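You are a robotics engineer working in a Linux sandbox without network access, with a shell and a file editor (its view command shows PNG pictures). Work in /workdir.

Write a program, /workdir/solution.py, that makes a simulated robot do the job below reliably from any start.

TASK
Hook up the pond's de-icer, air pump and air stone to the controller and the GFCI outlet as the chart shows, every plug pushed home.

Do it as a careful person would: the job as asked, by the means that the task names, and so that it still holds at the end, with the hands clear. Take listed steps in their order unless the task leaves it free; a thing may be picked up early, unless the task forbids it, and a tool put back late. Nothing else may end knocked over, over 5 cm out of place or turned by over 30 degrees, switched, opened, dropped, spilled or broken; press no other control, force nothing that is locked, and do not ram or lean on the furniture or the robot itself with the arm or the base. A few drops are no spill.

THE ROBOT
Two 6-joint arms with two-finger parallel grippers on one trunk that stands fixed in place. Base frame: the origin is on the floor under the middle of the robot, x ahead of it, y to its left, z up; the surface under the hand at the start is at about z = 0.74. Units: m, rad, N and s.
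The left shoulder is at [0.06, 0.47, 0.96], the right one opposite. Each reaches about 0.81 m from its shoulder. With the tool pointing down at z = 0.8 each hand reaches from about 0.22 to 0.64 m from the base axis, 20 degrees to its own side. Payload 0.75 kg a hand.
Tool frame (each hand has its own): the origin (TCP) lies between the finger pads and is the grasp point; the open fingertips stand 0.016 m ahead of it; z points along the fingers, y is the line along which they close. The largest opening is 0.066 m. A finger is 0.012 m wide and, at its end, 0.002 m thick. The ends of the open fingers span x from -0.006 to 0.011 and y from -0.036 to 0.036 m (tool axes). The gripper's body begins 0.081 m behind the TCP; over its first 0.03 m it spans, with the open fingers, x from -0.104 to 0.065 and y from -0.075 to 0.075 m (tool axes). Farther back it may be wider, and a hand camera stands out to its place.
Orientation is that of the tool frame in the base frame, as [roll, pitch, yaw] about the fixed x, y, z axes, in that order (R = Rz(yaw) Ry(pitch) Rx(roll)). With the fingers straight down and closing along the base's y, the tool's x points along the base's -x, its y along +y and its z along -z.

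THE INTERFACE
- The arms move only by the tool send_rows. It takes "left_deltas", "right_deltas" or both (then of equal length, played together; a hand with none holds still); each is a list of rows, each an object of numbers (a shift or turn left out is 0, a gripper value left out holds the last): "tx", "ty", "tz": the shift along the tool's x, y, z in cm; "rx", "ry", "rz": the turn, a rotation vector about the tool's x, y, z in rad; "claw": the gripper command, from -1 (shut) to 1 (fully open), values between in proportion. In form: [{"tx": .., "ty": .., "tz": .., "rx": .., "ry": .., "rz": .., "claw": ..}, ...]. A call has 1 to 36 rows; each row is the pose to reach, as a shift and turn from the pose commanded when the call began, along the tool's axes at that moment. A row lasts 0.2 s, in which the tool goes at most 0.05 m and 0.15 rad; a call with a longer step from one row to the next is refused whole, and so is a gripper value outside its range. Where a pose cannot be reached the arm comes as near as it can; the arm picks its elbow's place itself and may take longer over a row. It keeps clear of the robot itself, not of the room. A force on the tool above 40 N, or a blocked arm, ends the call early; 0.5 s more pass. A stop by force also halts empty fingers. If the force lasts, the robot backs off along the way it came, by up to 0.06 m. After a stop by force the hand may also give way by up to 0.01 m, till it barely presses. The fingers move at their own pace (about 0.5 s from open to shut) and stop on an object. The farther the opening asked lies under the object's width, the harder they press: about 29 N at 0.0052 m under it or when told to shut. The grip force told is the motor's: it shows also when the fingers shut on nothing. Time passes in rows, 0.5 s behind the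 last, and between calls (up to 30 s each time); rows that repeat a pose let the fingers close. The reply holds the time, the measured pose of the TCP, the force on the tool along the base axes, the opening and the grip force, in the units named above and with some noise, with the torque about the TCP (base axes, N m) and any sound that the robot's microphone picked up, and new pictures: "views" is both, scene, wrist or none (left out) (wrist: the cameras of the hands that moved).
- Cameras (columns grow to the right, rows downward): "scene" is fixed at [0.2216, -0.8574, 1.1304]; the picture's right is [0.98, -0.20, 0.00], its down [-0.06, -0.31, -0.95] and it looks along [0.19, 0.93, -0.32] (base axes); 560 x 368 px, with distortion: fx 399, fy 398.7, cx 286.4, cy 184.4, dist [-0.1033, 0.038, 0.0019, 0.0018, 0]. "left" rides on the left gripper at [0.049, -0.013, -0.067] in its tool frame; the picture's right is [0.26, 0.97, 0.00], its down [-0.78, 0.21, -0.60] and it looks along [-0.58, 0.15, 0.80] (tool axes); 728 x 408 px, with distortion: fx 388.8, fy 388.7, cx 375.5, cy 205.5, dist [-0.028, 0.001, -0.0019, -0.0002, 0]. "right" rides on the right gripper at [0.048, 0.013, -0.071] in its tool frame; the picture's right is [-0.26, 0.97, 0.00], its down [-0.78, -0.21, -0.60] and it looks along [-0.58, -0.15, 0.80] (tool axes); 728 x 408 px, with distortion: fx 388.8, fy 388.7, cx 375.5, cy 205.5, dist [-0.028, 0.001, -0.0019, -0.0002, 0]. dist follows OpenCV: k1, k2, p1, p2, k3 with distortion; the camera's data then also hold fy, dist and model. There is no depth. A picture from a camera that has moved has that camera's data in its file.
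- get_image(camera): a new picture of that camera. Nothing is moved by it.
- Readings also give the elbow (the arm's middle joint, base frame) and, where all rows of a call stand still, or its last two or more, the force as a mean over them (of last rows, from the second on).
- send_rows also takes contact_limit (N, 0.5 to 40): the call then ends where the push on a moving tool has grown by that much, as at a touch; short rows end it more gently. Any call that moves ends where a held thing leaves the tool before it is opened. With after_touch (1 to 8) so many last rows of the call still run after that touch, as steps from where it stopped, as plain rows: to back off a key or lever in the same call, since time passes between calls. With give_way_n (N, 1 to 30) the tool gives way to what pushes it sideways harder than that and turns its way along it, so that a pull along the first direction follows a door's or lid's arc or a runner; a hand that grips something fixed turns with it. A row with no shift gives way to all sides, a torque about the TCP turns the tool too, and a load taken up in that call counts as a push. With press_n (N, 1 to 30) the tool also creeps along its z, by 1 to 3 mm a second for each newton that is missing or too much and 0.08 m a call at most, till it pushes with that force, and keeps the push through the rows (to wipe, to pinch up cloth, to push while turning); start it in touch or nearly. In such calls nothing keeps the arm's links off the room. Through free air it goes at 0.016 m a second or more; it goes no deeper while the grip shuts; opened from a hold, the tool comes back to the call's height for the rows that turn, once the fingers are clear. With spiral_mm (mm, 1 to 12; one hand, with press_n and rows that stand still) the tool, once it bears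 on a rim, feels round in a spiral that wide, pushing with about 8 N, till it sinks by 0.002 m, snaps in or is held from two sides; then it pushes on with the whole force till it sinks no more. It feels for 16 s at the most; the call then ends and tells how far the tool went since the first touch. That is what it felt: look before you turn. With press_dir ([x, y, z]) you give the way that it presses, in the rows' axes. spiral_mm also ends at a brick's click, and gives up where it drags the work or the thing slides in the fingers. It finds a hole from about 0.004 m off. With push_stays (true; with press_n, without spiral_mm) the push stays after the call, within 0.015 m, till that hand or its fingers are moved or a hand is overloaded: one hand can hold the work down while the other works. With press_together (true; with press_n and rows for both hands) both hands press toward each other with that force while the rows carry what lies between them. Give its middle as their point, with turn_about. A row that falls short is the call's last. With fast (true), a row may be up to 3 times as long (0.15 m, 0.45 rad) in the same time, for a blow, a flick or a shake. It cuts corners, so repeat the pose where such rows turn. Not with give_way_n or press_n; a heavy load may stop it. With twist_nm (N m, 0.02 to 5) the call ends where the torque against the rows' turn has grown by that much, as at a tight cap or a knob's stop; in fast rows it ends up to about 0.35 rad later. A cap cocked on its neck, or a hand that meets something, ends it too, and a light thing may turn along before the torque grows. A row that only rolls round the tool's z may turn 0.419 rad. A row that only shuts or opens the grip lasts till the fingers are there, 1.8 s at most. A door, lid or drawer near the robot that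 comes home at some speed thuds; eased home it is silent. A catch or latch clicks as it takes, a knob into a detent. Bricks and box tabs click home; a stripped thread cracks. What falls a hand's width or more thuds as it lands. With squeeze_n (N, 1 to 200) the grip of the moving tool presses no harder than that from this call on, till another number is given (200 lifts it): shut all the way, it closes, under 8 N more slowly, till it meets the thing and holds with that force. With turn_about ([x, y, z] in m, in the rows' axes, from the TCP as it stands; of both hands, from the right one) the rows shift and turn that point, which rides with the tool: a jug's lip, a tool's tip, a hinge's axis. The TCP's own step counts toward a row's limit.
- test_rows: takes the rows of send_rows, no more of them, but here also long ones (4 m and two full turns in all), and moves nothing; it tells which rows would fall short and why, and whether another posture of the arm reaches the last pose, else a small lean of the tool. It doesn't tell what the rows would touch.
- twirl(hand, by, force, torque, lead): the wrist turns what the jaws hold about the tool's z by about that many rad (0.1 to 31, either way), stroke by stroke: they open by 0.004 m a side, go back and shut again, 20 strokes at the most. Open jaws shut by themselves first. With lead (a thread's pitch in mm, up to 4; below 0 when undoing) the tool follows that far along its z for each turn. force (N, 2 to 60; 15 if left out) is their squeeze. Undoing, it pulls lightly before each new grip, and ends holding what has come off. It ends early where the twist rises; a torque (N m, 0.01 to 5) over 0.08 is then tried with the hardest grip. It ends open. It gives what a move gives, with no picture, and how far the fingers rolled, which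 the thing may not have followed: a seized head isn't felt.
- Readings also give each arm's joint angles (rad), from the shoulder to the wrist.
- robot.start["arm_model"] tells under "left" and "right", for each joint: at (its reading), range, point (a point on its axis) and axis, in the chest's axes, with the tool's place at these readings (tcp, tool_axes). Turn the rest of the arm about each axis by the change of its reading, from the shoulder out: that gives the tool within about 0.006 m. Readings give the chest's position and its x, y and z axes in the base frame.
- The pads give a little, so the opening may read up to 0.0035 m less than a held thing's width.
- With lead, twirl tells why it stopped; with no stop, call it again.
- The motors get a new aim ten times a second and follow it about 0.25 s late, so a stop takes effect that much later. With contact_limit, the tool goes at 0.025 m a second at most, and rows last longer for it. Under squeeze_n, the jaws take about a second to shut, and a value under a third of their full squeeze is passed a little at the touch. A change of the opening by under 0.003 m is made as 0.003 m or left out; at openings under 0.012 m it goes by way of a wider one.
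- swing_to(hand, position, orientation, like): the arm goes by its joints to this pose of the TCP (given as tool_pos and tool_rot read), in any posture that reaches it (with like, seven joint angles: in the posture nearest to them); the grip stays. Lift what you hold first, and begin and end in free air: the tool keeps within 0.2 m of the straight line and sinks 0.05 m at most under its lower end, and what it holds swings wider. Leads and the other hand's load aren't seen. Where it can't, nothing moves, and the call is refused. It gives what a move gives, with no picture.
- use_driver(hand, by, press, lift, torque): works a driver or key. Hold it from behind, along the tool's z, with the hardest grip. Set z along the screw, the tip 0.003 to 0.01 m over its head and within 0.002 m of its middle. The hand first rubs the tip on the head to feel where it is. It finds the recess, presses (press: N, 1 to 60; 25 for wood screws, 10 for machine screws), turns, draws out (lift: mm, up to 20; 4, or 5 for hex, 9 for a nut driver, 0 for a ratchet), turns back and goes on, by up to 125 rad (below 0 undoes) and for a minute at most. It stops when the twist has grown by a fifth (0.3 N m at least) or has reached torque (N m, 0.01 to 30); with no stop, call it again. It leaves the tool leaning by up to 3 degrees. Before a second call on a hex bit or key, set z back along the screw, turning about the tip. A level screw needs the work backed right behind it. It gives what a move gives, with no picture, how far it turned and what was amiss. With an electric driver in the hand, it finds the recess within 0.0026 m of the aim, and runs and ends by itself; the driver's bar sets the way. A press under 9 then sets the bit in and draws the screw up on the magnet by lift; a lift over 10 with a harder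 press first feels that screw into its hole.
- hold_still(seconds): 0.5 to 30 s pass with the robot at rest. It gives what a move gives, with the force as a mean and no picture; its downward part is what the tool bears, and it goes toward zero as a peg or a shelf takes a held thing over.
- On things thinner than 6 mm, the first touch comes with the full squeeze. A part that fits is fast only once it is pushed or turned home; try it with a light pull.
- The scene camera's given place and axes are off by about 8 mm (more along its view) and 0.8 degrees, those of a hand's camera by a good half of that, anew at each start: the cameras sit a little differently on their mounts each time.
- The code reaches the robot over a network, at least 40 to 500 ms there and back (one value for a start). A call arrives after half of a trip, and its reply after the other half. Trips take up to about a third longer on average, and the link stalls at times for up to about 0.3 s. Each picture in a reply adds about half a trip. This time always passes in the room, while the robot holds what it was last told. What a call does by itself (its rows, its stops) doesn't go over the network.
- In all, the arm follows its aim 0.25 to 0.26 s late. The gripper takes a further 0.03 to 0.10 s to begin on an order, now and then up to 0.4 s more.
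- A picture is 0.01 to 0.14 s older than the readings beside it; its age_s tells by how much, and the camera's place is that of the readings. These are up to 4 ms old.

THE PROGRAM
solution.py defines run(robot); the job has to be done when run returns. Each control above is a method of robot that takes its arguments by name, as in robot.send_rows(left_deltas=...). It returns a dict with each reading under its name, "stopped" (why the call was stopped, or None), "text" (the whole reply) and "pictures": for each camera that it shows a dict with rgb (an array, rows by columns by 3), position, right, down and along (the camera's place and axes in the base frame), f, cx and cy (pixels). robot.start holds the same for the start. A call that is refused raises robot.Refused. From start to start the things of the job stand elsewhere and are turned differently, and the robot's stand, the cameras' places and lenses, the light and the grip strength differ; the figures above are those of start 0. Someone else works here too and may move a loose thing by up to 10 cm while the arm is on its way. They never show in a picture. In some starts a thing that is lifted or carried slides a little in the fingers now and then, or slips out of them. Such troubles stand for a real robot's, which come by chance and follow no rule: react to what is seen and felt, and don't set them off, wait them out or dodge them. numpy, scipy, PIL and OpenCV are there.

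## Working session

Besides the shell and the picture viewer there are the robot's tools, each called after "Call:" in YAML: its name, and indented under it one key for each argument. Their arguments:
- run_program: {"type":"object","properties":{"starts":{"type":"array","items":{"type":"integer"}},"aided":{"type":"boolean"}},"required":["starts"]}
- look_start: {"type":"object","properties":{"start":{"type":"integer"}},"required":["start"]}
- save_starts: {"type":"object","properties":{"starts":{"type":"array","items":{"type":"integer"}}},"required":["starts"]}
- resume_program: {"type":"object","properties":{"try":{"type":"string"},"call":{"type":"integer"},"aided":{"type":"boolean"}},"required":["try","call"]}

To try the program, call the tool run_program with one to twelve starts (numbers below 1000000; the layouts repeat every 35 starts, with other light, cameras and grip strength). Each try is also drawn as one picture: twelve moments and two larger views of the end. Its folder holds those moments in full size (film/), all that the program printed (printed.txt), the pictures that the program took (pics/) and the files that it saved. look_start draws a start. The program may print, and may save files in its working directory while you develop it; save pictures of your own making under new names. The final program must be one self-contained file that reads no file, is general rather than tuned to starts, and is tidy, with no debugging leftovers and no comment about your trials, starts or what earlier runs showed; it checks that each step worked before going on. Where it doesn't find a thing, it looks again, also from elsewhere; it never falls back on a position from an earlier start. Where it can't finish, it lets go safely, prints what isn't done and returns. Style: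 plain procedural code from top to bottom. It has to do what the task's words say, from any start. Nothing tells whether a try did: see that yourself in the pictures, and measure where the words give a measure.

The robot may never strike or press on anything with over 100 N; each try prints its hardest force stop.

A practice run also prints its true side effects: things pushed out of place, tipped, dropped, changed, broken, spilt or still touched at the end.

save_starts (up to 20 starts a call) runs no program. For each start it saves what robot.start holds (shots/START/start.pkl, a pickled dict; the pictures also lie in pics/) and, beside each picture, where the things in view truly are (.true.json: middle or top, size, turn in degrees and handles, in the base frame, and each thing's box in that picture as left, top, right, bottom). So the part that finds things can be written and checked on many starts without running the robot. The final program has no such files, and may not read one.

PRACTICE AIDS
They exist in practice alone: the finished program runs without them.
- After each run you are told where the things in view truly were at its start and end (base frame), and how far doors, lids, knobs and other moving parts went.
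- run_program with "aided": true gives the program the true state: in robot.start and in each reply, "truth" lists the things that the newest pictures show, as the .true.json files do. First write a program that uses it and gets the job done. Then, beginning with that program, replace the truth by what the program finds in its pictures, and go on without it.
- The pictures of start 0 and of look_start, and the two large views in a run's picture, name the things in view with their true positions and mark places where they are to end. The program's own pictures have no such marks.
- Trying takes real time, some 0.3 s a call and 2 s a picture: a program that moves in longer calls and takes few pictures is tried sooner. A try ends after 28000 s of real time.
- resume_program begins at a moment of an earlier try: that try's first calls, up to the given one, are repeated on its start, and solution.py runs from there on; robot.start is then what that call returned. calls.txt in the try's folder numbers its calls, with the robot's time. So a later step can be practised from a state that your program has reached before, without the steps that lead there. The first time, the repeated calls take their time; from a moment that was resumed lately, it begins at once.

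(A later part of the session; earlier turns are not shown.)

View /workdir/tmp/m0.png

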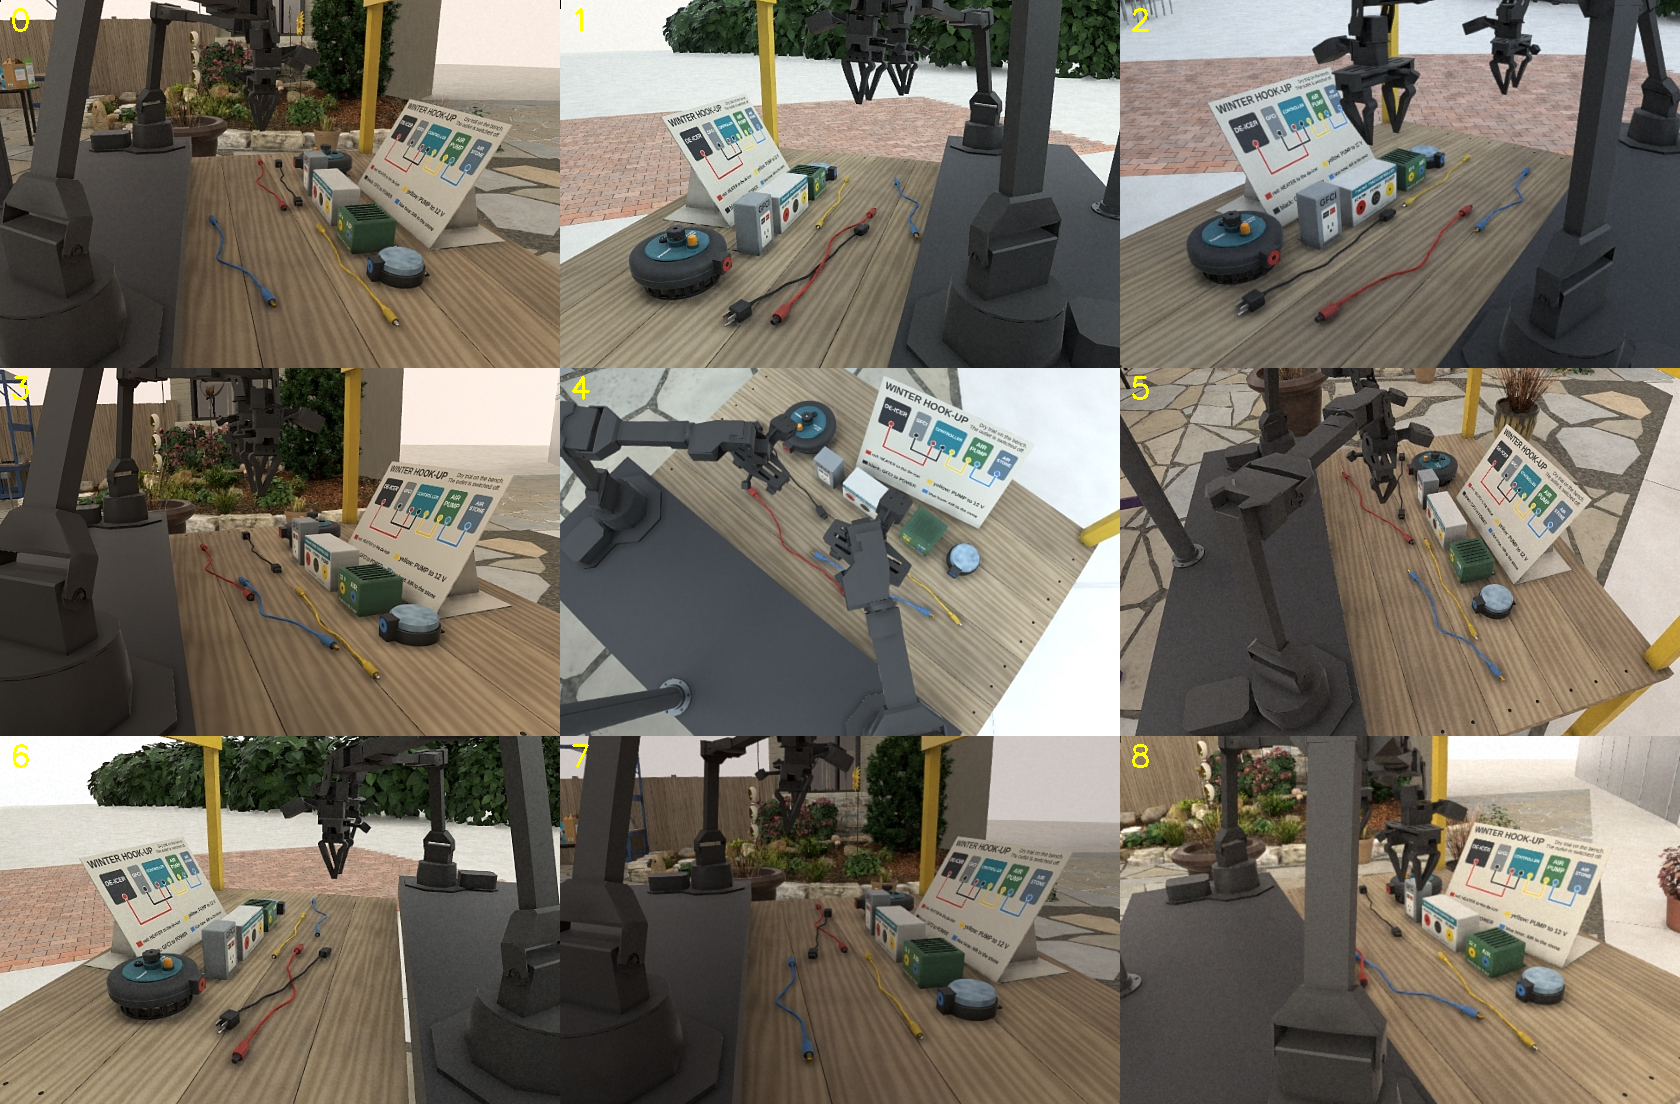

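View /workdir/tmp/m9.png

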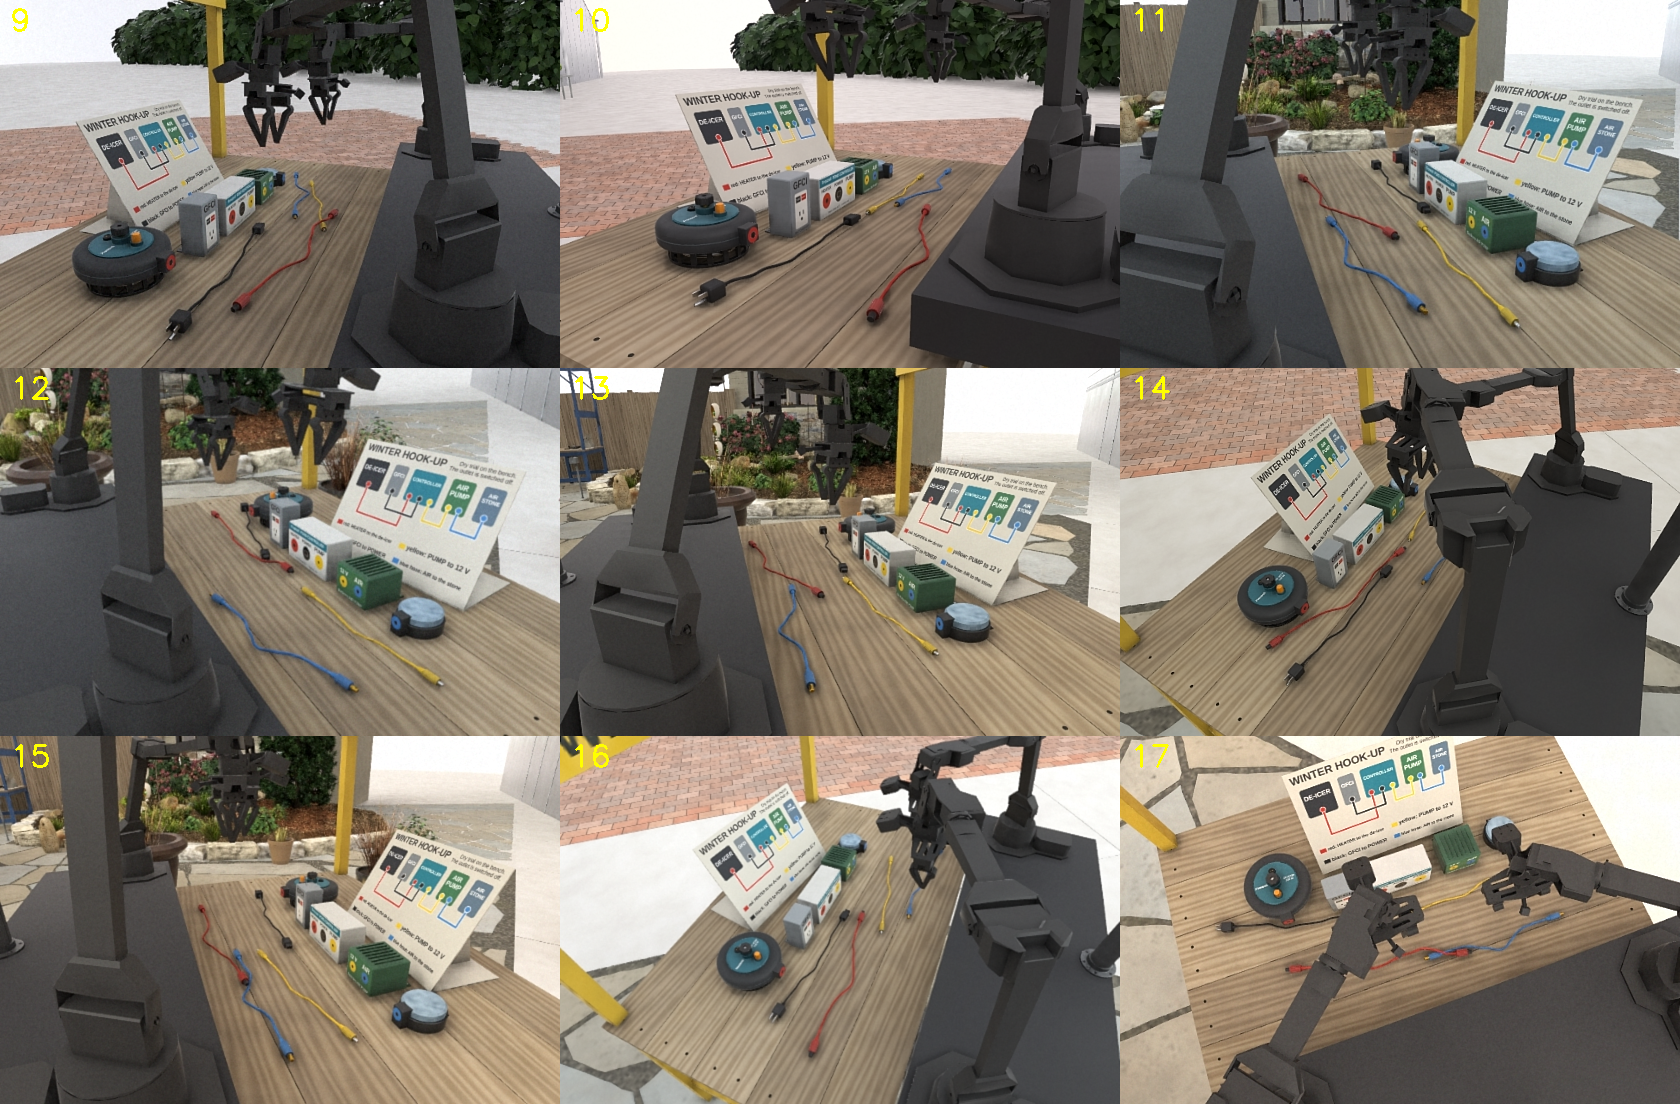

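```bash
cd /workdir; cat > tmp/tr.py <<'E'
import json,glob,pickle
import numpy as np
for i in range(20):
    th={}
    for c in ('scene','left','right'):
        for t in json.load(open(f'shots/{i}/pics/000_{c}.true.json'))['things']:
            th[(t['name'],tuple(t['centre']))]=t
    s=pickle.load(open(f'shots/{i}/start.pkl','rb'))
    print(i, s['left_tool_pos'],s['right_tool_pos'],s['chest position'],s['arm_model']['left']['point'][1])
    for k in sorted(th):
        t=th[k]
        if 'size' in t: print('   ',t['name'],t['centre'],t['size'],t['yaw'],t['tilt'],t.get('foot_top_z'))
E
python3 tmp/tr.py
```

```text
0 [0.3759, 0.1805, 0.9896] [0.3364, -0.1031, 1.0096] [-0.0, 0.0, 0.9598] [0.06, 0.47, 0.0]
    black plug [0.461, 0.117, 0.749] [0.022, 0.018, 0.052] 177.0 90 [0.74, 0.758]
    black plug [0.478, 0.487, 0.752] [0.025, 0.024, 0.06] -3.0 90 [0.74, 0.764]
    blue plug [0.234, 0.035, 0.747] [0.015, 0.015, 0.053] 13.0 90 [0.74, 0.755]
    blue plug [0.314, -0.299, 0.747] [0.015, 0.015, 0.053] -167.0 90 [0.74, 0.755]
    red plug [0.416, 0.093, 0.749] [0.018, 0.018, 0.052] 180.0 90 [0.74, 0.758]
    red plug [0.418, 0.525, 0.749] [0.018, 0.018, 0.052] 0.0 90 [0.74, 0.758]
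    yellow plug [0.475, -0.054, 0.746] [0.013, 0.013, 0.05] 3.0 90 [0.739, 0.754]
    yellow plug [0.491, -0.383, 0.746] [0.013, 0.013, 0.05] -177.0 90 [0.739, 0.754]
1 [0.3041, 0.1808, 1.0783] [0.2796, -0.0696, 1.0595] [-0.0002, -0.0001, 0.9599] [0.06, 0.47, 0.0]
    black plug [0.331, 0.072, 0.749] [0.022, 0.018, 0.052] 162.0 90 [0.74, 0.758]
    black plug [0.444, 0.425, 0.752] [0.025, 0.024, 0.06] -18.0 90 [0.74, 0.764]
    blue plug [0.209, 0.043, 0.747] [0.015, 0.015, 0.053] 17.0 90 [0.74, 0.755]
    blue plug [0.31, -0.284, 0.747] [0.015, 0.015, 0.053] -163.0 90 [0.74, 0.755]
    red plug [0.33, -0.027, 0.749] [0.018, 0.018, 0.052] 174.0 90 [0.74, 0.758]
    red plug [0.378, 0.402, 0.749] [0.018, 0.018, 0.052] -6.0 90 [0.74, 0.758]
    yellow plug [0.435, 0.069, 0.746] [0.013, 0.013, 0.05] 5.0 90 [0.739, 0.754]
    yellow plug [0.466, -0.259, 0.746] [0.013, 0.013, 0.05] -175.0 90 [0.739, 0.754]
2 [0.3984, 0.3413, 1.0255] [0.3466, -0.0653, 1.0271] [-0.0001, 0.0002, 0.9599] [0.06, 0.47, 0.0]
    black plug [0.519, 0.16, 0.749] [0.022, 0.018, 0.052] 178.0 90 [0.74, 0.758]
    black plug [0.534, 0.53, 0.752] [0.025, 0.024, 0.06] -2.0 90 [0.74, 0.764]
    blue plug [0.324, 0.086, 0.747] [0.015, 0.015, 0.053] 3.0 90 [0.74, 0.755]
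    blue plug [0.342, -0.256, 0.747] [0.015, 0.015, 0.053] -177.0 90 [0.74, 0.755]
    red plug [0.381, 0.043, 0.749] [0.018, 0.018, 0.052] 175.0 90 [0.74, 0.758]
    red plug [0.415, 0.473, 0.749] [0.018, 0.018, 0.052] -5.0 90 [0.74, 0.758]
    yellow plug [0.515, 0.077, 0.746] [0.013, 0.013, 0.05] 1.0 90 [0.739, 0.754]
    yellow plug [0.522, -0.253, 0.746] [0.013, 0.013, 0.05] -179.0 90 [0.739, 0.754]
3 [0.3655, 0.2007, 1.0264] [0.3383, -0.0963, 0.9892] [-0.0, -0.0, 0.96] [0.06, 0.47, 0.0]
    black plug [0.43, 0.513, 0.752] [0.025, 0.024, 0.06] 0.0 90 [0.74, 0.764]
    black plug [0.433, 0.142, 0.749] [0.022, 0.018, 0.052] -180.0 90 [0.74, 0.758]
    blue plug [0.335, 0.077, 0.747] [0.015, 0.015, 0.053] 13.0 90 [0.74, 0.755]
    blue plug [0.409, -0.258, 0.747] [0.015, 0.015, 0.053] -168.0 90 [0.74, 0.755]
    chart [0.726, -0.021, 0.873] [0.42, 0.193, 0.265] -90.0 0 [0.74, 1.005]
    red plug [0.278, 0.414, 0.749] [0.018, 0.018, 0.052] 7.0 90 [0.74, 0.758]
    red plug [0.328, -0.015, 0.749] [0.018, 0.018, 0.052] -173.0 90 [0.74, 0.758]
    yellow plug [0.436, -0.354, 0.746] [0.013, 0.013, 0.05] 179.0 90 [0.739, 0.754]
    yellow plug [0.44, -0.024, 0.746] [0.013, 0.013, 0.05] -1.0 90 [0.739, 0.754]
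4 [0.3306, 0.1248, 1.0117] [0.2918, -0.1984, 1.1172] [-0.0, 0.0001, 0.96] [0.06, 0.47, 0.0]
    black plug [0.424, 0.052, 0.749] [0.022, 0.018, 0.052] 165.0 90 [0.74, 0.758]
    black plug [0.522, 0.409, 0.752] [0.025, 0.024, 0.06] -15.0 90 [0.74, 0.764]
    blue plug [0.313, -0.03, 0.747] [0.015, 0.015, 0.053] 10.0 90 [0.74, 0.755]
    blue plug [0.375, -0.367, 0.747] [0.015, 0.015, 0.053] -170.0 90 [0.74, 0.755]
    red plug [0.274, -0.165, 0.749] [0.018, 0.018, 0.052] 171.0 90 [0.74, 0.758]
    red plug [0.344, 0.261, 0.749] [0.018, 0.018, 0.052] -9.0 90 [0.74, 0.758]
    yellow plug [0.412, -0.446, 0.746] [0.013, 0.013, 0.05] 169.0 90 [0.739, 0.754]
    yellow plug [0.472, -0.122, 0.746] [0.013, 0.013, 0.05] -11.0 90 [0.739, 0.754]
5 [0.3336, 0.1156, 1.0277] [0.315, -0.1597, 1.0506] [0.0003, 0.0002, 0.9599] [0.06, 0.47, 0.0]
    black plug [0.428, 0.112, 0.749] [0.022, 0.018, 0.052] 164.0 90 [0.74, 0.758]
    black plug [0.527, 0.469, 0.752] [0.025, 0.024, 0.06] -16.0 90 [0.74, 0.764]
    blue plug [0.387, -0.163, 0.747] [0.015, 0.015, 0.053] 16.0 90 [0.74, 0.755]
    blue plug [0.484, -0.492, 0.747] [0.015, 0.015, 0.053] -164.0 90 [0.74, 0.755]
    red plug [0.284, 0.396, 0.749] [0.018, 0.018, 0.052] 18.0 90 [0.74, 0.758]
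    red plug [0.415, -0.015, 0.749] [0.018, 0.018, 0.052] -162.0 90 [0.74, 0.758]
    yellow plug [0.464, -0.05, 0.746] [0.013, 0.013, 0.05] 2.0 90 [0.739, 0.754]
    yellow plug [0.476, -0.379, 0.746] [0.013, 0.013, 0.05] -178.0 90 [0.739, 0.754]
6 [0.3294, 0.1268, 0.9893] [0.3289, -0.1255, 1.0278] [-0.0, 0.0001, 0.9599] [0.06, 0.47, 0.0]
    black plug [0.367, 0.001, 0.749] [0.022, 0.018, 0.052] 164.0 90 [0.74, 0.758]
    black plug [0.485, 0.353, 0.752] [0.025, 0.024, 0.06] -15.0 90 [0.74, 0.764]
    blue plug [0.41, -0.137, 0.747] [0.015, 0.015, 0.053] 12.0 90 [0.74, 0.755]
    blue plug [0.482, -0.472, 0.747] [0.015, 0.015, 0.053] -168.0 90 [0.74, 0.755]
    red plug [0.435, 0.424, 0.749] [0.018, 0.018, 0.052] -3.0 90 [0.74, 0.758]
    red plug [0.436, -0.005, 0.749] [0.018, 0.018, 0.052] 175.0 90 [0.74, 0.758]
    yellow plug [0.484, -0.293, 0.746] [0.013, 0.013, 0.05] 180.0 90 [0.739, 0.754]
    yellow plug [0.486, 0.036, 0.746] [0.013, 0.013, 0.05] 0.0 90 [0.739, 0.754]
7 [0.3117, 0.1676, 1.1038] [0.2773, -0.0798, 1.0562] [0.0001, -0.0001, 0.9601] [0.06, 0.47, 0.0]
    black plug [0.326, 0.044, 0.749] [0.022, 0.018, 0.052] 165.0 90 [0.74, 0.758]
    black plug [0.425, 0.402, 0.752] [0.025, 0.024, 0.06] -15.0 90 [0.74, 0.764]
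    blue plug [0.266, -0.338, 0.747] [0.015, 0.015, 0.053] 179.0 90 [0.74, 0.755]
    blue plug [0.271, 0.005, 0.747] [0.015, 0.015, 0.053] -1.0 90 [0.74, 0.755]
    red plug [0.404, 0.067, 0.749] [0.018, 0.018, 0.052] 180.0 90 [0.74, 0.758]
    red plug [0.407, 0.499, 0.749] [0.018, 0.018, 0.052] 0.0 90 [0.74, 0.758]
    yellow plug [0.439, -0.323, 0.746] [0.013, 0.013, 0.05] 178.0 90 [0.739, 0.754]
    yellow plug [0.452, 0.007, 0.746] [0.013, 0.013, 0.05] -2.0 90 [0.739, 0.754]
8 [0.3208, 0.1483, 1.0342] [0.3291, -0.1261, 0.9902] [-0.0, 0.0001, 0.96] [0.06, 0.47, 0.0]
    black plug [0.424, 0.131, 0.749] [0.022, 0.018, 0.052] 172.0 90 [0.74, 0.758]
    black plug [0.473, 0.499, 0.752] [0.025, 0.024, 0.06] -8.0 90 [0.74, 0.764]
    blue plug [0.275, 0.066, 0.747] [0.015, 0.015, 0.053] 20.0 90 [0.74, 0.755]
    blue plug [0.39, -0.257, 0.747] [0.015, 0.015, 0.053] -160.0 90 [0.74, 0.755]
    chart [0.73, 0.006, 0.873] [0.42, 0.193, 0.265] -78.0 0 [0.74, 1.005]
    red plug [0.253, -0.048, 0.749] [0.018, 0.018, 0.052] 164.0 90 [0.74, 0.758]
    red plug [0.374, 0.367, 0.749] [0.018, 0.018, 0.052] -16.0 90 [0.74, 0.758]
    yellow plug [0.428, -0.371, 0.746] [0.013, 0.013, 0.05] 174.0 90 [0.739, 0.754]
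    yellow plug [0.461, -0.043, 0.746] [0.013, 0.013, 0.05] -6.0 90 [0.739, 0.754]
9 [0.3762, 0.1805, 0.9899] [0.3385, -0.0985, 0.9892] [-0.0001, -0.0001, 0.96] [0.06, 0.47, 0.0]
    black plug [0.429, 0.455, 0.752] [0.025, 0.024, 0.06] 3.0 90 [0.74, 0.764]
    black plug [0.449, 0.085, 0.749] [0.022, 0.018, 0.052] -177.0 90 [0.74, 0.758]
    blue plug [0.395, -0.031, 0.747] [0.015, 0.015, 0.053] 17.0 90 [0.74, 0.755]
    blue plug [0.493, -0.36, 0.747] [0.015, 0.015, 0.053] -163.0 90 [0.74, 0.755]
    chart [0.758, 0.018, 0.873] [0.42, 0.193, 0.265] -89.0 0 [0.74, 1.005]
    red plug [0.303, -0.06, 0.749] [0.018, 0.018, 0.052] 172.0 90 [0.74, 0.758]
    red plug [0.364, 0.368, 0.749] [0.018, 0.018, 0.052] -8.0 90 [0.74, 0.758]
    yellow plug [0.309, 0.02, 0.746] [0.013, 0.013, 0.05] 20.0 90 [0.739, 0.754]
    yellow plug [0.421, -0.29, 0.746] [0.013, 0.013, 0.05] -160.0 90 [0.739, 0.754]
10 [0.3937, 0.3523, 1.056] [0.3459, -0.0649, 1.0375] [0.0001, 0.0001, 0.96] [0.06, 0.47, 0.0]
    black plug [0.441, 0.216, 0.749] [0.022, 0.018, 0.052] 173.0 90 [0.74, 0.758]
    black plug [0.484, 0.585, 0.752] [0.025, 0.024, 0.06] -7.0 90 [0.74, 0.764]
    blue plug [0.371, -0.28, 0.747] [0.015, 0.015, 0.053] 176.0 90 [0.74, 0.755]
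    blue plug [0.393, 0.062, 0.747] [0.015, 0.015, 0.053] -4.0 90 [0.74, 0.755]
    red plug [0.255, 0.516, 0.749] [0.018, 0.018, 0.052] 9.0 90 [0.74, 0.758]
    red plug [0.32, 0.089, 0.749] [0.018, 0.018, 0.052] -171.0 90 [0.74, 0.758]
    yellow plug [0.425, -0.19, 0.746] [0.013, 0.013, 0.05] 179.0 90 [0.739, 0.754]
    yellow plug [0.43, 0.139, 0.746] [0.013, 0.013, 0.05] -1.0 90 [0.739, 0.754]
11 [0.3593, 0.2128, 1.0456] [0.3409, -0.0888, 1.0174] [0.0, 0.0001, 0.9601] [0.06, 0.47, 0.0]
    black plug [0.474, 0.112, 0.749] [0.022, 0.018, 0.052] 180.0 90 [0.74, 0.758]
    black plug [0.475, 0.483, 0.752] [0.025, 0.024, 0.06] 0.0 90 [0.74, 0.764]
    blue plug [0.267, 0.104, 0.747] [0.015, 0.015, 0.053] 9.0 90 [0.74, 0.755]
    blue plug [0.321, -0.234, 0.747] [0.015, 0.015, 0.053] -171.0 90 [0.74, 0.755]
    chart [0.726, 0.073, 0.873] [0.42, 0.193, 0.265] -80.0 0 [0.74, 1.005]
    red plug [0.253, 0.424, 0.749] [0.018, 0.018, 0.052] 15.0 90 [0.74, 0.758]
    red plug [0.362, 0.006, 0.749] [0.018, 0.018, 0.052] -165.0 90 [0.74, 0.758]
    yellow plug [0.428, -0.307, 0.746] [0.013, 0.013, 0.05] 179.0 90 [0.739, 0.754]
    yellow plug [0.435, 0.023, 0.746] [0.013, 0.013, 0.05] -1.0 90 [0.739, 0.754]
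12 [0.3433, 0.08, 0.989] [0.3808, -0.2561, 1.0664] [0.0, -0.0, 0.96] [0.06, 0.47, 0.0]
    black plug [0.447, 0.049, 0.749] [0.022, 0.018, 0.052] 164.0 90 [0.74, 0.758]
    black plug [0.548, 0.405, 0.752] [0.025, 0.024, 0.06] -16.0 90 [0.74, 0.764]
    blue plug [0.264, -0.101, 0.747] [0.015, 0.015, 0.053] 13.0 90 [0.74, 0.755]
    blue plug [0.344, -0.435, 0.747] [0.015, 0.015, 0.053] -167.0 90 [0.74, 0.755]
    chart [0.74, -0.149, 0.873] [0.42, 0.193, 0.265] -81.0 0 [0.74, 1.005]
    red plug [0.442, 0.389, 0.749] [0.018, 0.018, 0.052] 2.0 90 [0.74, 0.758]
    red plug [0.458, -0.043, 0.749] [0.018, 0.018, 0.052] -178.0 90 [0.74, 0.758]
    yellow plug [0.443, -0.162, 0.746] [0.013, 0.013, 0.05] 5.0 90 [0.739, 0.754]
    yellow plug [0.471, -0.491, 0.746] [0.013, 0.013, 0.05] -175.0 90 [0.739, 0.754]
13 [0.263, 0.1213, 1.0901] [0.3401, -0.091, 0.9893] [-0.0001, -0.0, 0.96] [0.06, 0.47, 0.0]
    black plug [0.435, 0.105, 0.749] [0.022, 0.018, 0.052] 173.0 90 [0.74, 0.758]
    black plug [0.478, 0.473, 0.752] [0.025, 0.024, 0.06] -7.0 90 [0.74, 0.764]
    blue plug [0.241, -0.326, 0.747] [0.015, 0.015, 0.053] 174.0 90 [0.74, 0.755]
    blue plug [0.279, 0.015, 0.747] [0.015, 0.015, 0.053] -6.0 90 [0.74, 0.755]
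    chart [0.749, 0.019, 0.873] [0.42, 0.193, 0.265] -83.0 0 [0.74, 1.005]
    red plug [0.221, 0.393, 0.749] [0.018, 0.018, 0.052] 15.0 90 [0.74, 0.758]
    red plug [0.331, -0.024, 0.749] [0.018, 0.018, 0.052] -165.0 90 [0.74, 0.758]
    yellow plug [0.42, 0.022, 0.746] [0.013, 0.013, 0.05] 7.0 90 [0.739, 0.754]
    yellow plug [0.463, -0.305, 0.746] [0.013, 0.013, 0.05] -173.0 90 [0.739, 0.754]
14 [0.3082, 0.173, 1.1115] [0.3418, -0.0837, 0.9887] [-0.0, 0.0001, 0.9601] [0.06, 0.47, 0.0]
    black plug [0.409, 0.123, 0.749] [0.022, 0.018, 0.052] 176.0 90 [0.74, 0.758]
    black plug [0.435, 0.493, 0.752] [0.025, 0.024, 0.06] -4.0 90 [0.74, 0.764]
    blue plug [0.298, 0.089, 0.747] [0.015, 0.015, 0.053] -2.0 90 [0.74, 0.755]
    chart [0.733, -0.016, 0.873] [0.42, 0.193, 0.265] -83.0 0 [0.74, 1.005]
    red plug [0.414, 0.033, 0.749] [0.018, 0.018, 0.052] 164.0 90 [0.74, 0.758]
    red plug [0.531, 0.448, 0.749] [0.018, 0.018, 0.052] -16.0 90 [0.74, 0.758]
    yellow plug [0.416, -0.047, 0.746] [0.013, 0.013, 0.05] 12.0 90 [0.739, 0.754]
    yellow plug [0.484, -0.37, 0.746] [0.013, 0.013, 0.05] -168.0 90 [0.739, 0.754]
15 [0.3408, 0.0913, 1.0352] [0.2606, -0.1246, 1.0689] [0.0, 0.0002, 0.9599] [0.06, 0.47, 0.0]
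    black plug [0.425, -0.004, 0.749] [0.022, 0.018, 0.052] 175.0 90 [0.74, 0.758]
    black plug [0.458, 0.365, 0.752] [0.025, 0.024, 0.06] -5.0 90 [0.74, 0.764]
    blue plug [0.29, -0.361, 0.747] [0.015, 0.015, 0.053] -180.0 90 [0.74, 0.755]
    blue plug [0.29, -0.018, 0.747] [0.015, 0.015, 0.053] 0.0 90 [0.74, 0.755]
    red plug [0.252, 0.302, 0.749] [0.018, 0.018, 0.052] 3.0 90 [0.74, 0.758]
    red plug [0.277, -0.129, 0.749] [0.018, 0.018, 0.052] -177.0 90 [0.74, 0.758]
    yellow plug [0.348, -0.037, 0.746] [0.013, 0.013, 0.05] 11.0 90 [0.739, 0.754]
    yellow plug [0.408, -0.361, 0.746] [0.013, 0.013, 0.05] -169.0 90 [0.739, 0.754]
16 [0.2713, 0.0994, 1.0573] [0.331, -0.1211, 1.0186] [-0.0, -0.0001, 0.9601] [0.06, 0.47, 0.0]
    black plug [0.496, 0.027, 0.749] [0.022, 0.018, 0.052] 176.0 90 [0.74, 0.758]
    black plug [0.523, 0.397, 0.752] [0.025, 0.024, 0.06] -4.0 90 [0.74, 0.764]
    blue plug [0.289, -0.411, 0.747] [0.015, 0.015, 0.053] 161.0 90 [0.74, 0.755]
    blue plug [0.311, -0.066, 0.747] [0.015, 0.015, 0.053] 10.0 90 [0.74, 0.755]
    red plug [0.399, 0.442, 0.749] [0.018, 0.018, 0.052] 6.0 90 [0.74, 0.758]
    red plug [0.445, 0.012, 0.749] [0.018, 0.018, 0.052] -174.0 90 [0.74, 0.758]
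    yellow plug [0.372, 0.025, 0.746] [0.013, 0.013, 0.05] 13.0 90 [0.739, 0.754]
    yellow plug [0.447, -0.296, 0.746] [0.013, 0.013, 0.05] -167.0 90 [0.739, 0.754]
17 [0.3218, 0.1469, 1.0659] [0.3262, -0.1333, 0.9897] [-0.0, -0.0, 0.9601] [0.06, 0.47, 0.0]
    black plug [0.469, 0.166, 0.749] [0.022, 0.018, 0.052] 166.0 90 [0.74, 0.758]
    black plug [0.56, 0.525, 0.752] [0.025, 0.024, 0.06] -14.0 90 [0.74, 0.764]
    blue plug [0.293, -0.312, 0.747] [0.015, 0.015, 0.053] 178.0 90 [0.74, 0.755]
    blue plug [0.304, 0.031, 0.747] [0.015, 0.015, 0.053] -2.0 90 [0.74, 0.755]
    red plug [0.286, -0.04, 0.749] [0.018, 0.018, 0.052] 166.0 89 [0.739, 0.759]
    red plug [0.392, 0.379, 0.749] [0.018, 0.018, 0.052] -14.0 90 [0.739, 0.759]
    yellow plug [0.429, 0.053, 0.746] [0.013, 0.013, 0.05] 5.0 90 [0.739, 0.754]
    yellow plug [0.459, -0.275, 0.746] [0.013, 0.013, 0.05] -175.0 90 [0.739, 0.754]
18 [0.3386, 0.2855, 1.0839] [0.2796, -0.0706, 1.0524] [-0.0, -0.0001, 0.9601] [0.06, 0.47, 0.0]
    black plug [0.329, 0.392, 0.752] [0.025, 0.024, 0.06] 4.0 90 [0.74, 0.764]
    black plug [0.352, 0.021, 0.749] [0.022, 0.018, 0.052] -176.0 90 [0.74, 0.758]
    blue plug [0.421, -0.037, 0.747] [0.015, 0.015, 0.053] 2.0 90 [0.74, 0.755]
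    blue plug [0.434, -0.379, 0.747] [0.015, 0.015, 0.053] -178.0 90 [0.74, 0.755]
    red plug [0.257, 0.052, 0.749] [0.018, 0.018, 0.052] 172.0 90 [0.74, 0.758]
    red plug [0.316, 0.48, 0.749] [0.018, 0.018, 0.052] -8.0 90 [0.74, 0.758]
    yellow plug [0.424, 0.158, 0.746] [0.013, 0.013, 0.05] 6.0 90 [0.739, 0.754]
    yellow plug [0.457, -0.17, 0.746] [0.013, 0.013, 0.05] -174.0 90 [0.739, 0.754]
19 [0.2986, 0.1901, 1.0993] [0.3401, -0.0909, 0.9889] [0.0001, 0.0001, 0.9599] [0.06, 0.47, 0.0]
    black plug [0.432, 0.137, 0.749] [0.022, 0.018, 0.052] 175.0 90 [0.74, 0.758]
    black plug [0.465, 0.507, 0.752] [0.025, 0.024, 0.06] -5.0 90 [0.74, 0.764]
    blue plug [0.381, -0.433, 0.747] [0.015, 0.015, 0.053] 177.0 90 [0.74, 0.755]
    blue plug [0.397, -0.091, 0.747] [0.015, 0.015, 0.053] -3.0 90 [0.74, 0.755]
    chart [0.729, 0.053, 0.873] [0.42, 0.193, 0.265] -89.0 0 [0.74, 1.005]
    red plug [0.349, -0.076, 0.749] [0.018, 0.018, 0.052] 174.0 90 [0.74, 0.758]
    red plug [0.395, 0.354, 0.749] [0.018, 0.018, 0.052] -6.0 90 [0.74, 0.758]
    yellow plug [0.432, -0.39, 0.746] [0.013, 0.013, 0.05] 174.0 90 [0.739, 0.754]
    yellow plug [0.467, -0.062, 0.746] [0.013, 0.013, 0.05] -6.0 90 [0.739, 0.754]
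```

```bash
cd /workdir; cat > tmp/mont2.py <<'E'
import pickle, cv2, numpy as np,sys
rows=[]
for i in (1,2,3,4):
    s=pickle.load(open(f'shots/{i}/start.pkl','rb'))
    rows.append(np.hstack([s['pictures'][c]['rgb'][::-1,::-1,::-1] for c in ('left','right')]))
cv2.imwrite('tmp/w.png',np.vstack(rows))
E
python3 tmp/mont2.py
```

```text
(no output)
```

View /workdir/tmp/w.png

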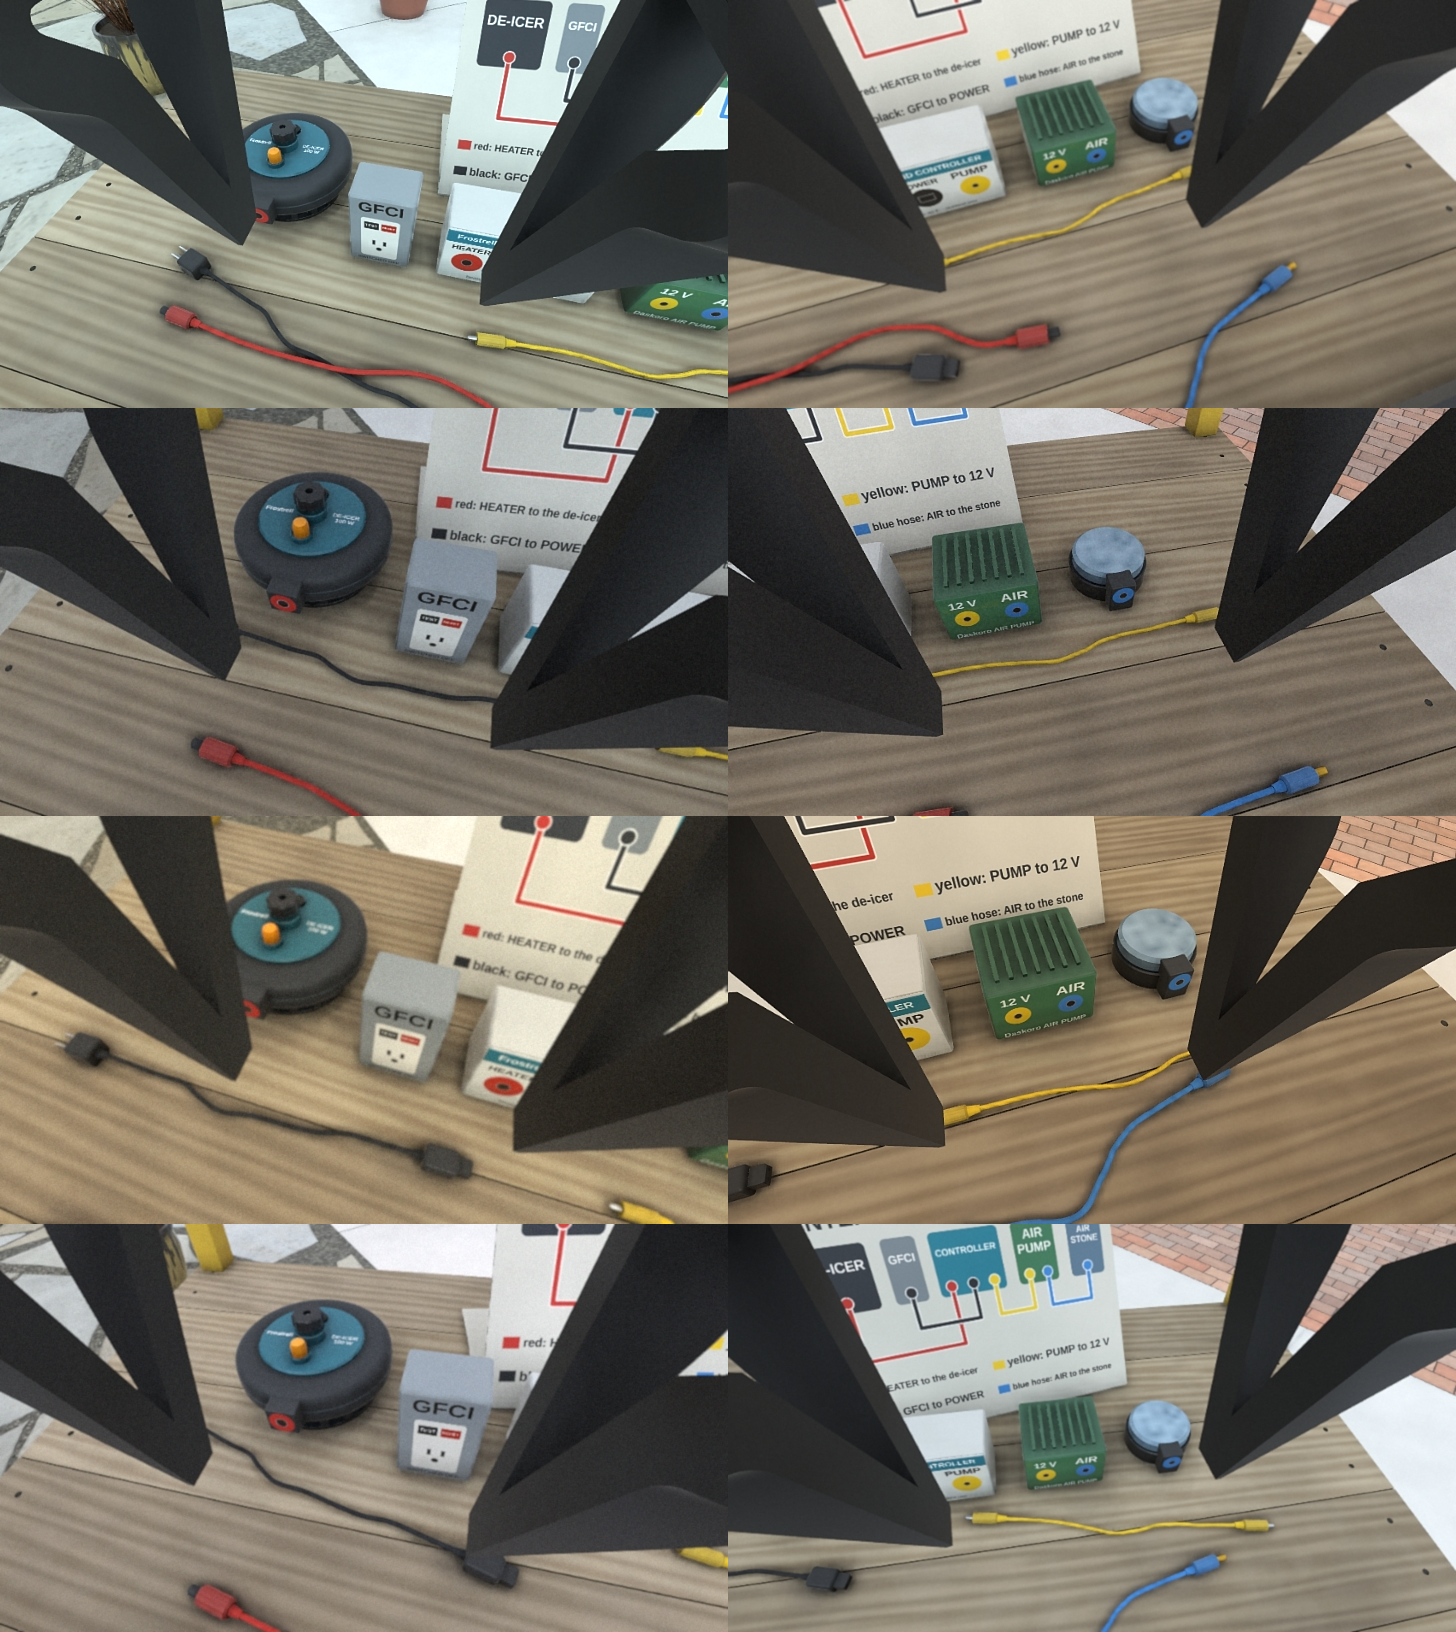

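```bash
cd /workdir; cat > tmp/bp.py <<'E'
import pickle, cv2, numpy as np
s=pickle.load(open('shots/0/start.pkl','rb'))
def bp(c,uv,z):
    p=s['pictures'][c]
    K=np.array([[p['f'],0,p['cx']],[0,p['fy'],p['cy']],[0,0,1]])
    n=cv2.undistortPoints(np.array([[uv]],float),K,np.array(p['dist'],float))[0,0]
    d=p['right']*n[0]+p['down']*n[1]+p['along']
    return np.round(p['position']+d*(z-p['position'][2])/d[2],3)
for n,c,uv,z in [('stone','right',(252,226),.76),('air','right',(358,207),.77),('12v','right',(409,196),.77),('pump','right',(512,175),.77),('heater','left',(257,153),.77),('gfci','left',(368,182),.77),('yplug','right',(450,144),.746),('yplug','left',(82,55),.746),('red','left',(262,37),.749),('red','right',(620,40),.749),('deicer top','left',(484,338),.82)]:
    print(n,c,bp(c,uv,z))
E
python3 tmp/bp.py
python3 - <<'E'
import cv2,numpy as np
a=cv2.imread('/workdir/shots/10/pics/000_scene.png'); b=cv2.imread('/workdir/shots/2/pics/000_scene.png')
cv2.imwrite('/workdir/tmp/a.png',np.vstack([cv2.resize(a[60:340,60:440],None,fx=3,fy=3,interpolation=cv2.INTER_CUBIC),cv2.resize(b[0:330,40:420],None,fx=3,fy=3,interpolation=cv2.INTER_CUBIC)]))
E
```

```text
stone right [ 0.509 -0.29   0.76 ]
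air right [ 0.505 -0.17   0.77 ]
12v right [ 0.504 -0.118  0.77 ]
pump right [ 0.504 -0.02   0.77 ]
heater left [0.502 0.115 0.77 ]
gfci left [0.507 0.211 0.77 ]
yplug right [ 0.471 -0.07   0.746]
yplug left [ 0.462 -0.029  0.746]
red left [0.415 0.107 0.749]
red right [0.41  0.077 0.749]
deicer top left [0.631 0.364 0.82 ]
```

View /workdir/tmp/a.png

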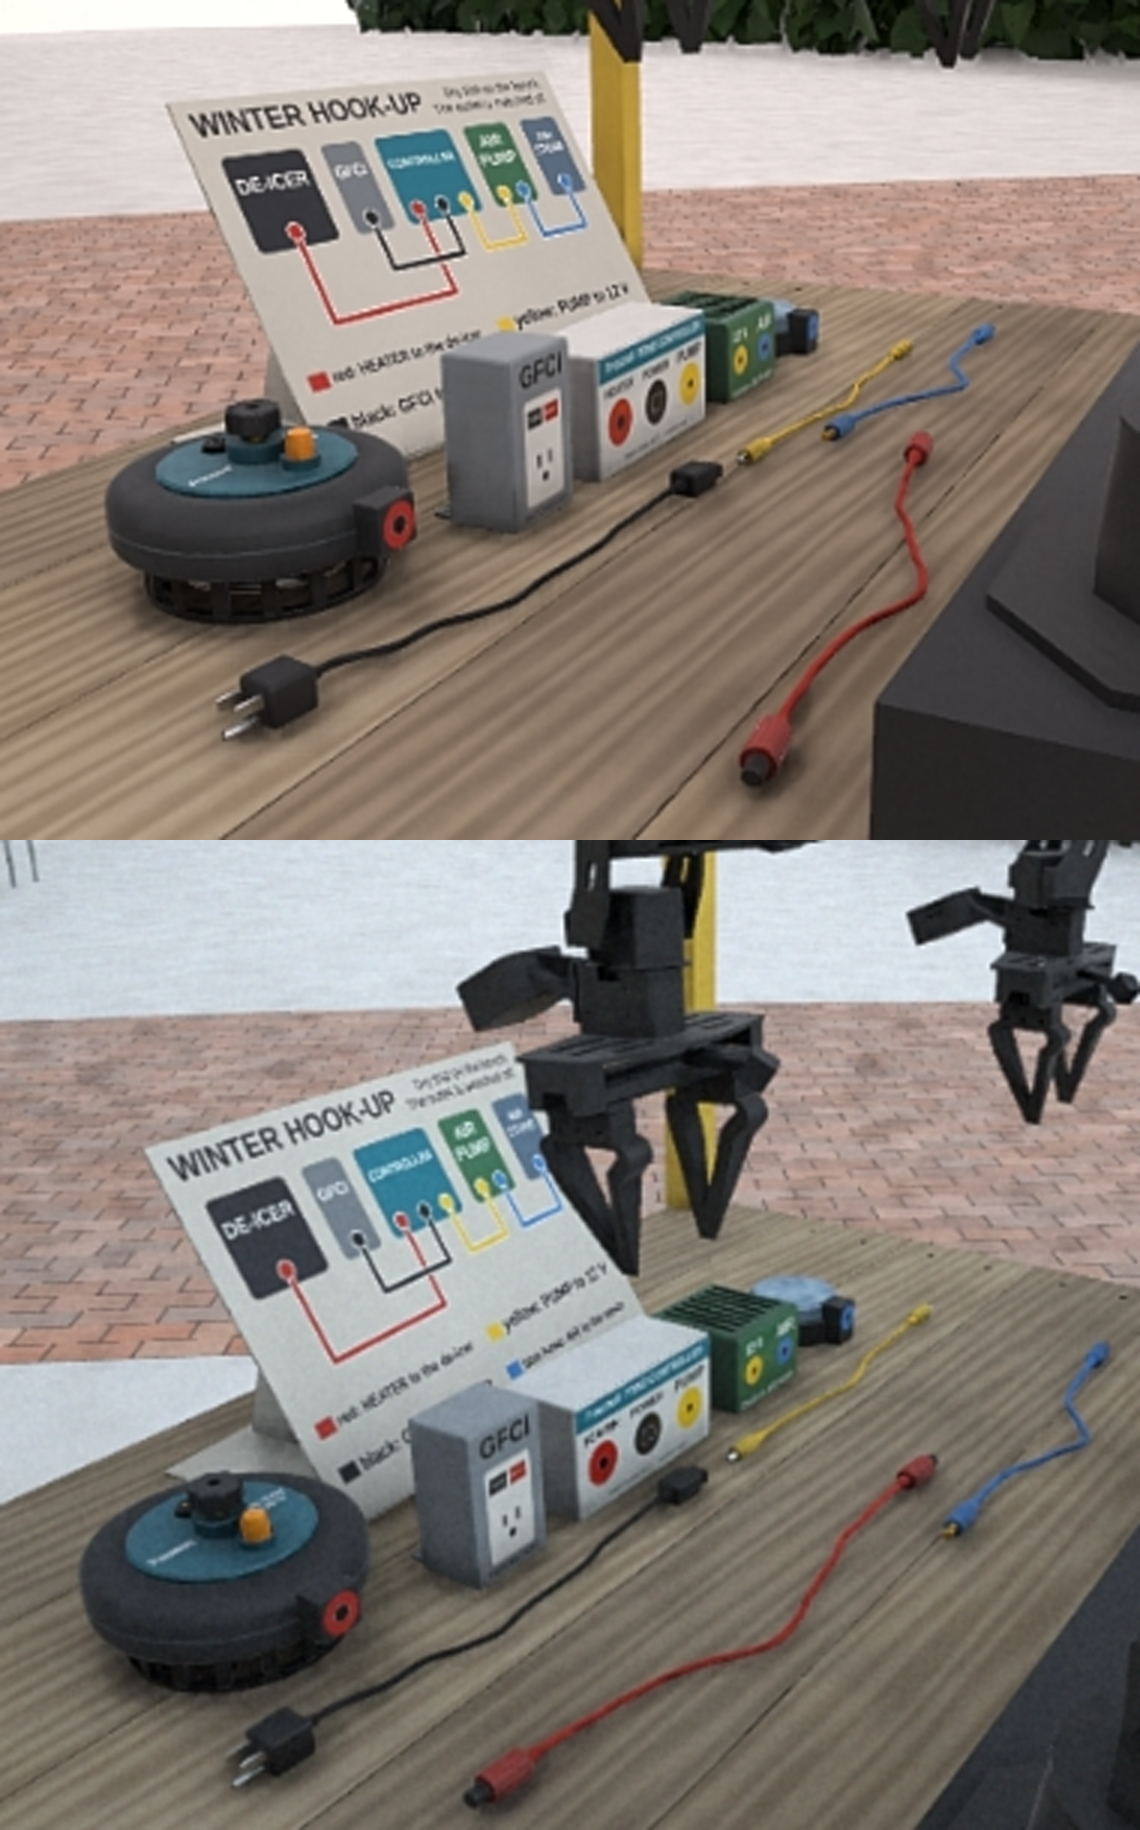

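```bash
mkdir -p /workdir/dev; cd /workdir/dev; cat > explib.py <<'E'
import pickle, time
import numpy as np
import cv2
from scipy.spatial.transform import Rotation as Rot

LOG = []
STATE = {}

def note(tag, r):
    STATE['last'] = r
    d = {k: v for k, v in r.items() if k not in ('pictures', 'arm_model')}
    d['pictures'] = {c: dict(p) for c, p in (r.get('pictures') or {}).items()}
    d['tag'] = tag
    LOG.append(d)
    return r

def dump():
    for d in LOG:
        for c, p in d['pictures'].items():
            if 'rgb' in p:
                p['png'] = cv2.imencode('.png', p.pop('rgb')[:, :, ::-1])[1].tobytes()
    pickle.dump(LOG, open('log.pkl', 'wb'))

def aim(yaw, tilt, lean=0.0):
    f = np.array([np.cos(yaw), np.sin(yaw), 0]); u = np.array([0, 0, 1.0])
    z = np.sin(tilt) * f - np.cos(tilt) * u
    x = -np.cos(tilt) * f - np.sin(tilt) * u
    return Rot.from_rotvec(f * lean).as_matrix() @ np.column_stack([x, np.cross(z, x), z])

def pose(hand, r=None):
    r = r or STATE['last']
    return np.array(r[hand + '_tool_pos']), Rot.from_euler('xyz', r[hand + '_tool_rot']).as_matrix()

CMD = {}

def rows_to(hand, p, R, claw=None, step=0.04, turn=0.12, hold=0):
    p0, R0 = CMD[hand]
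    t = R0.T @ (np.array(p) - p0)
    w = Rot.from_matrix(R0.T @ R).as_rotvec()
    n = max(1, int(np.ceil(max(np.linalg.norm(t) / step, np.linalg.norm(w) / turn))))
    rows = []
    for i in list(range(1, n + 1)) + [n] * hold:
        a, b = t * i / n * 100, w * i / n
        row = dict(tx=float(a[0]), ty=float(a[1]), tz=float(a[2]), rx=float(b[0]), ry=float(b[1]), rz=float(b[2]))
        if claw is not None:
            row['claw'] = claw
        rows.append(row)
    return rows

def go(robot, hand, p, R, tag='', claw=None, step=0.04, turn=0.12, hold=0, **kw):
    rows = rows_to(hand, p, R, claw, step, turn, hold)
    r = note(tag, robot.send_rows(**{hand + '_deltas': rows}, **kw))
    CMD[hand] = (np.array(p, float), R)
    LOG[-1]['cmd'] = CMD[hand]; LOG[-1]['hand'] = hand
    q, Q = pose(hand)
    print('%-14s t=%.1f err mm %s deg %s F %s w %.4f stop %s' % (tag, r['time_s'], np.round((q - p) * 1000, 1), np.round(np.degrees(Rot.from_matrix(Q @ R.T).as_rotvec()), 2), r[hand + '_force'], r[hand + '_grip_width'], r['stopped']))
    return r

def begin(robot):
    note('start', robot.start)
    for h in ('left', 'right'):
        CMD[h] = pose(h)
E
cat > e1.py <<'E'

def run(robot):
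    begin(robot)
    D = np.radians
    try:
        r = go(robot, 'right', (0.30, -0.35, 1.0), aim(0, 0), 'park')
        print(r['text']); print(r.keys())
        for claw in (1, 0, -0.5, -1):
            go(robot, 'left', (0.40, 0.25, 0.88), aim(0, D(25)), 'claw%s' % claw, claw=claw, hold=3, views='wrist')
        for name, y in (('deicer', 0.335), ('gfci', 0.195), ('heater', 0.10), ('power', 0.045)):
            for dx, dy, z, yaw, tilt in ((0.43, 0, 0.80, 0, 25), (0.47, 0, 0.785, 0, 25), (0.46, 0.03, 0.80, -25, 35), (0.46, -0.02, 0.80, 20, 40)):
                go(robot, 'left', (dx, y + dy, z), aim(D(yaw), D(tilt)), name, claw=1, views='wrist')
        go(robot, 'left', (0.35, 0.35, 0.95), aim(0, 0), 'park')
        for claw in (1, 0, -0.5, -1):
            go(robot, 'right', (0.40, -0.15, 0.88), aim(0, D(25)), 'claw%s' % claw, claw=claw, hold=3, views='wrist')
        for name, y in (('stone', -0.275), ('air', -0.155), ('12v', -0.105), ('pump', 0.0)):
            for dx, dy, z, yaw, tilt in ((0.43, 0, 0.80, 0, 25), (0.47, 0, 0.785, 0, 25), (0.46, 0.02, 0.80, -20, 40), (0.46, -0.03, 0.80, 25, 35)):
                go(robot, 'right', (dx, y + dy, z), aim(D(yaw), D(tilt)), name, claw=1, views='wrist')
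        p = np.array([0.44, -0.1, 0.82]); R = aim(0, D(25))
        go(robot, 'right', p, R, 'base')
        for ax in range(3):
            for d in (1, 2, 3, 4, 6, 8, 7, 6, 4, 2, 0):
                q = p.copy(); q[ax] += d / 1000
                go(robot, 'right', q, R, 'ax%d %d' % (ax, d))
        r = robot.get_image(camera='scene'); print(r.keys(), r['text'])
    finally:
        dump()
E
cat explib.py e1.py > ../solution.py
```

```text
(no output)
```

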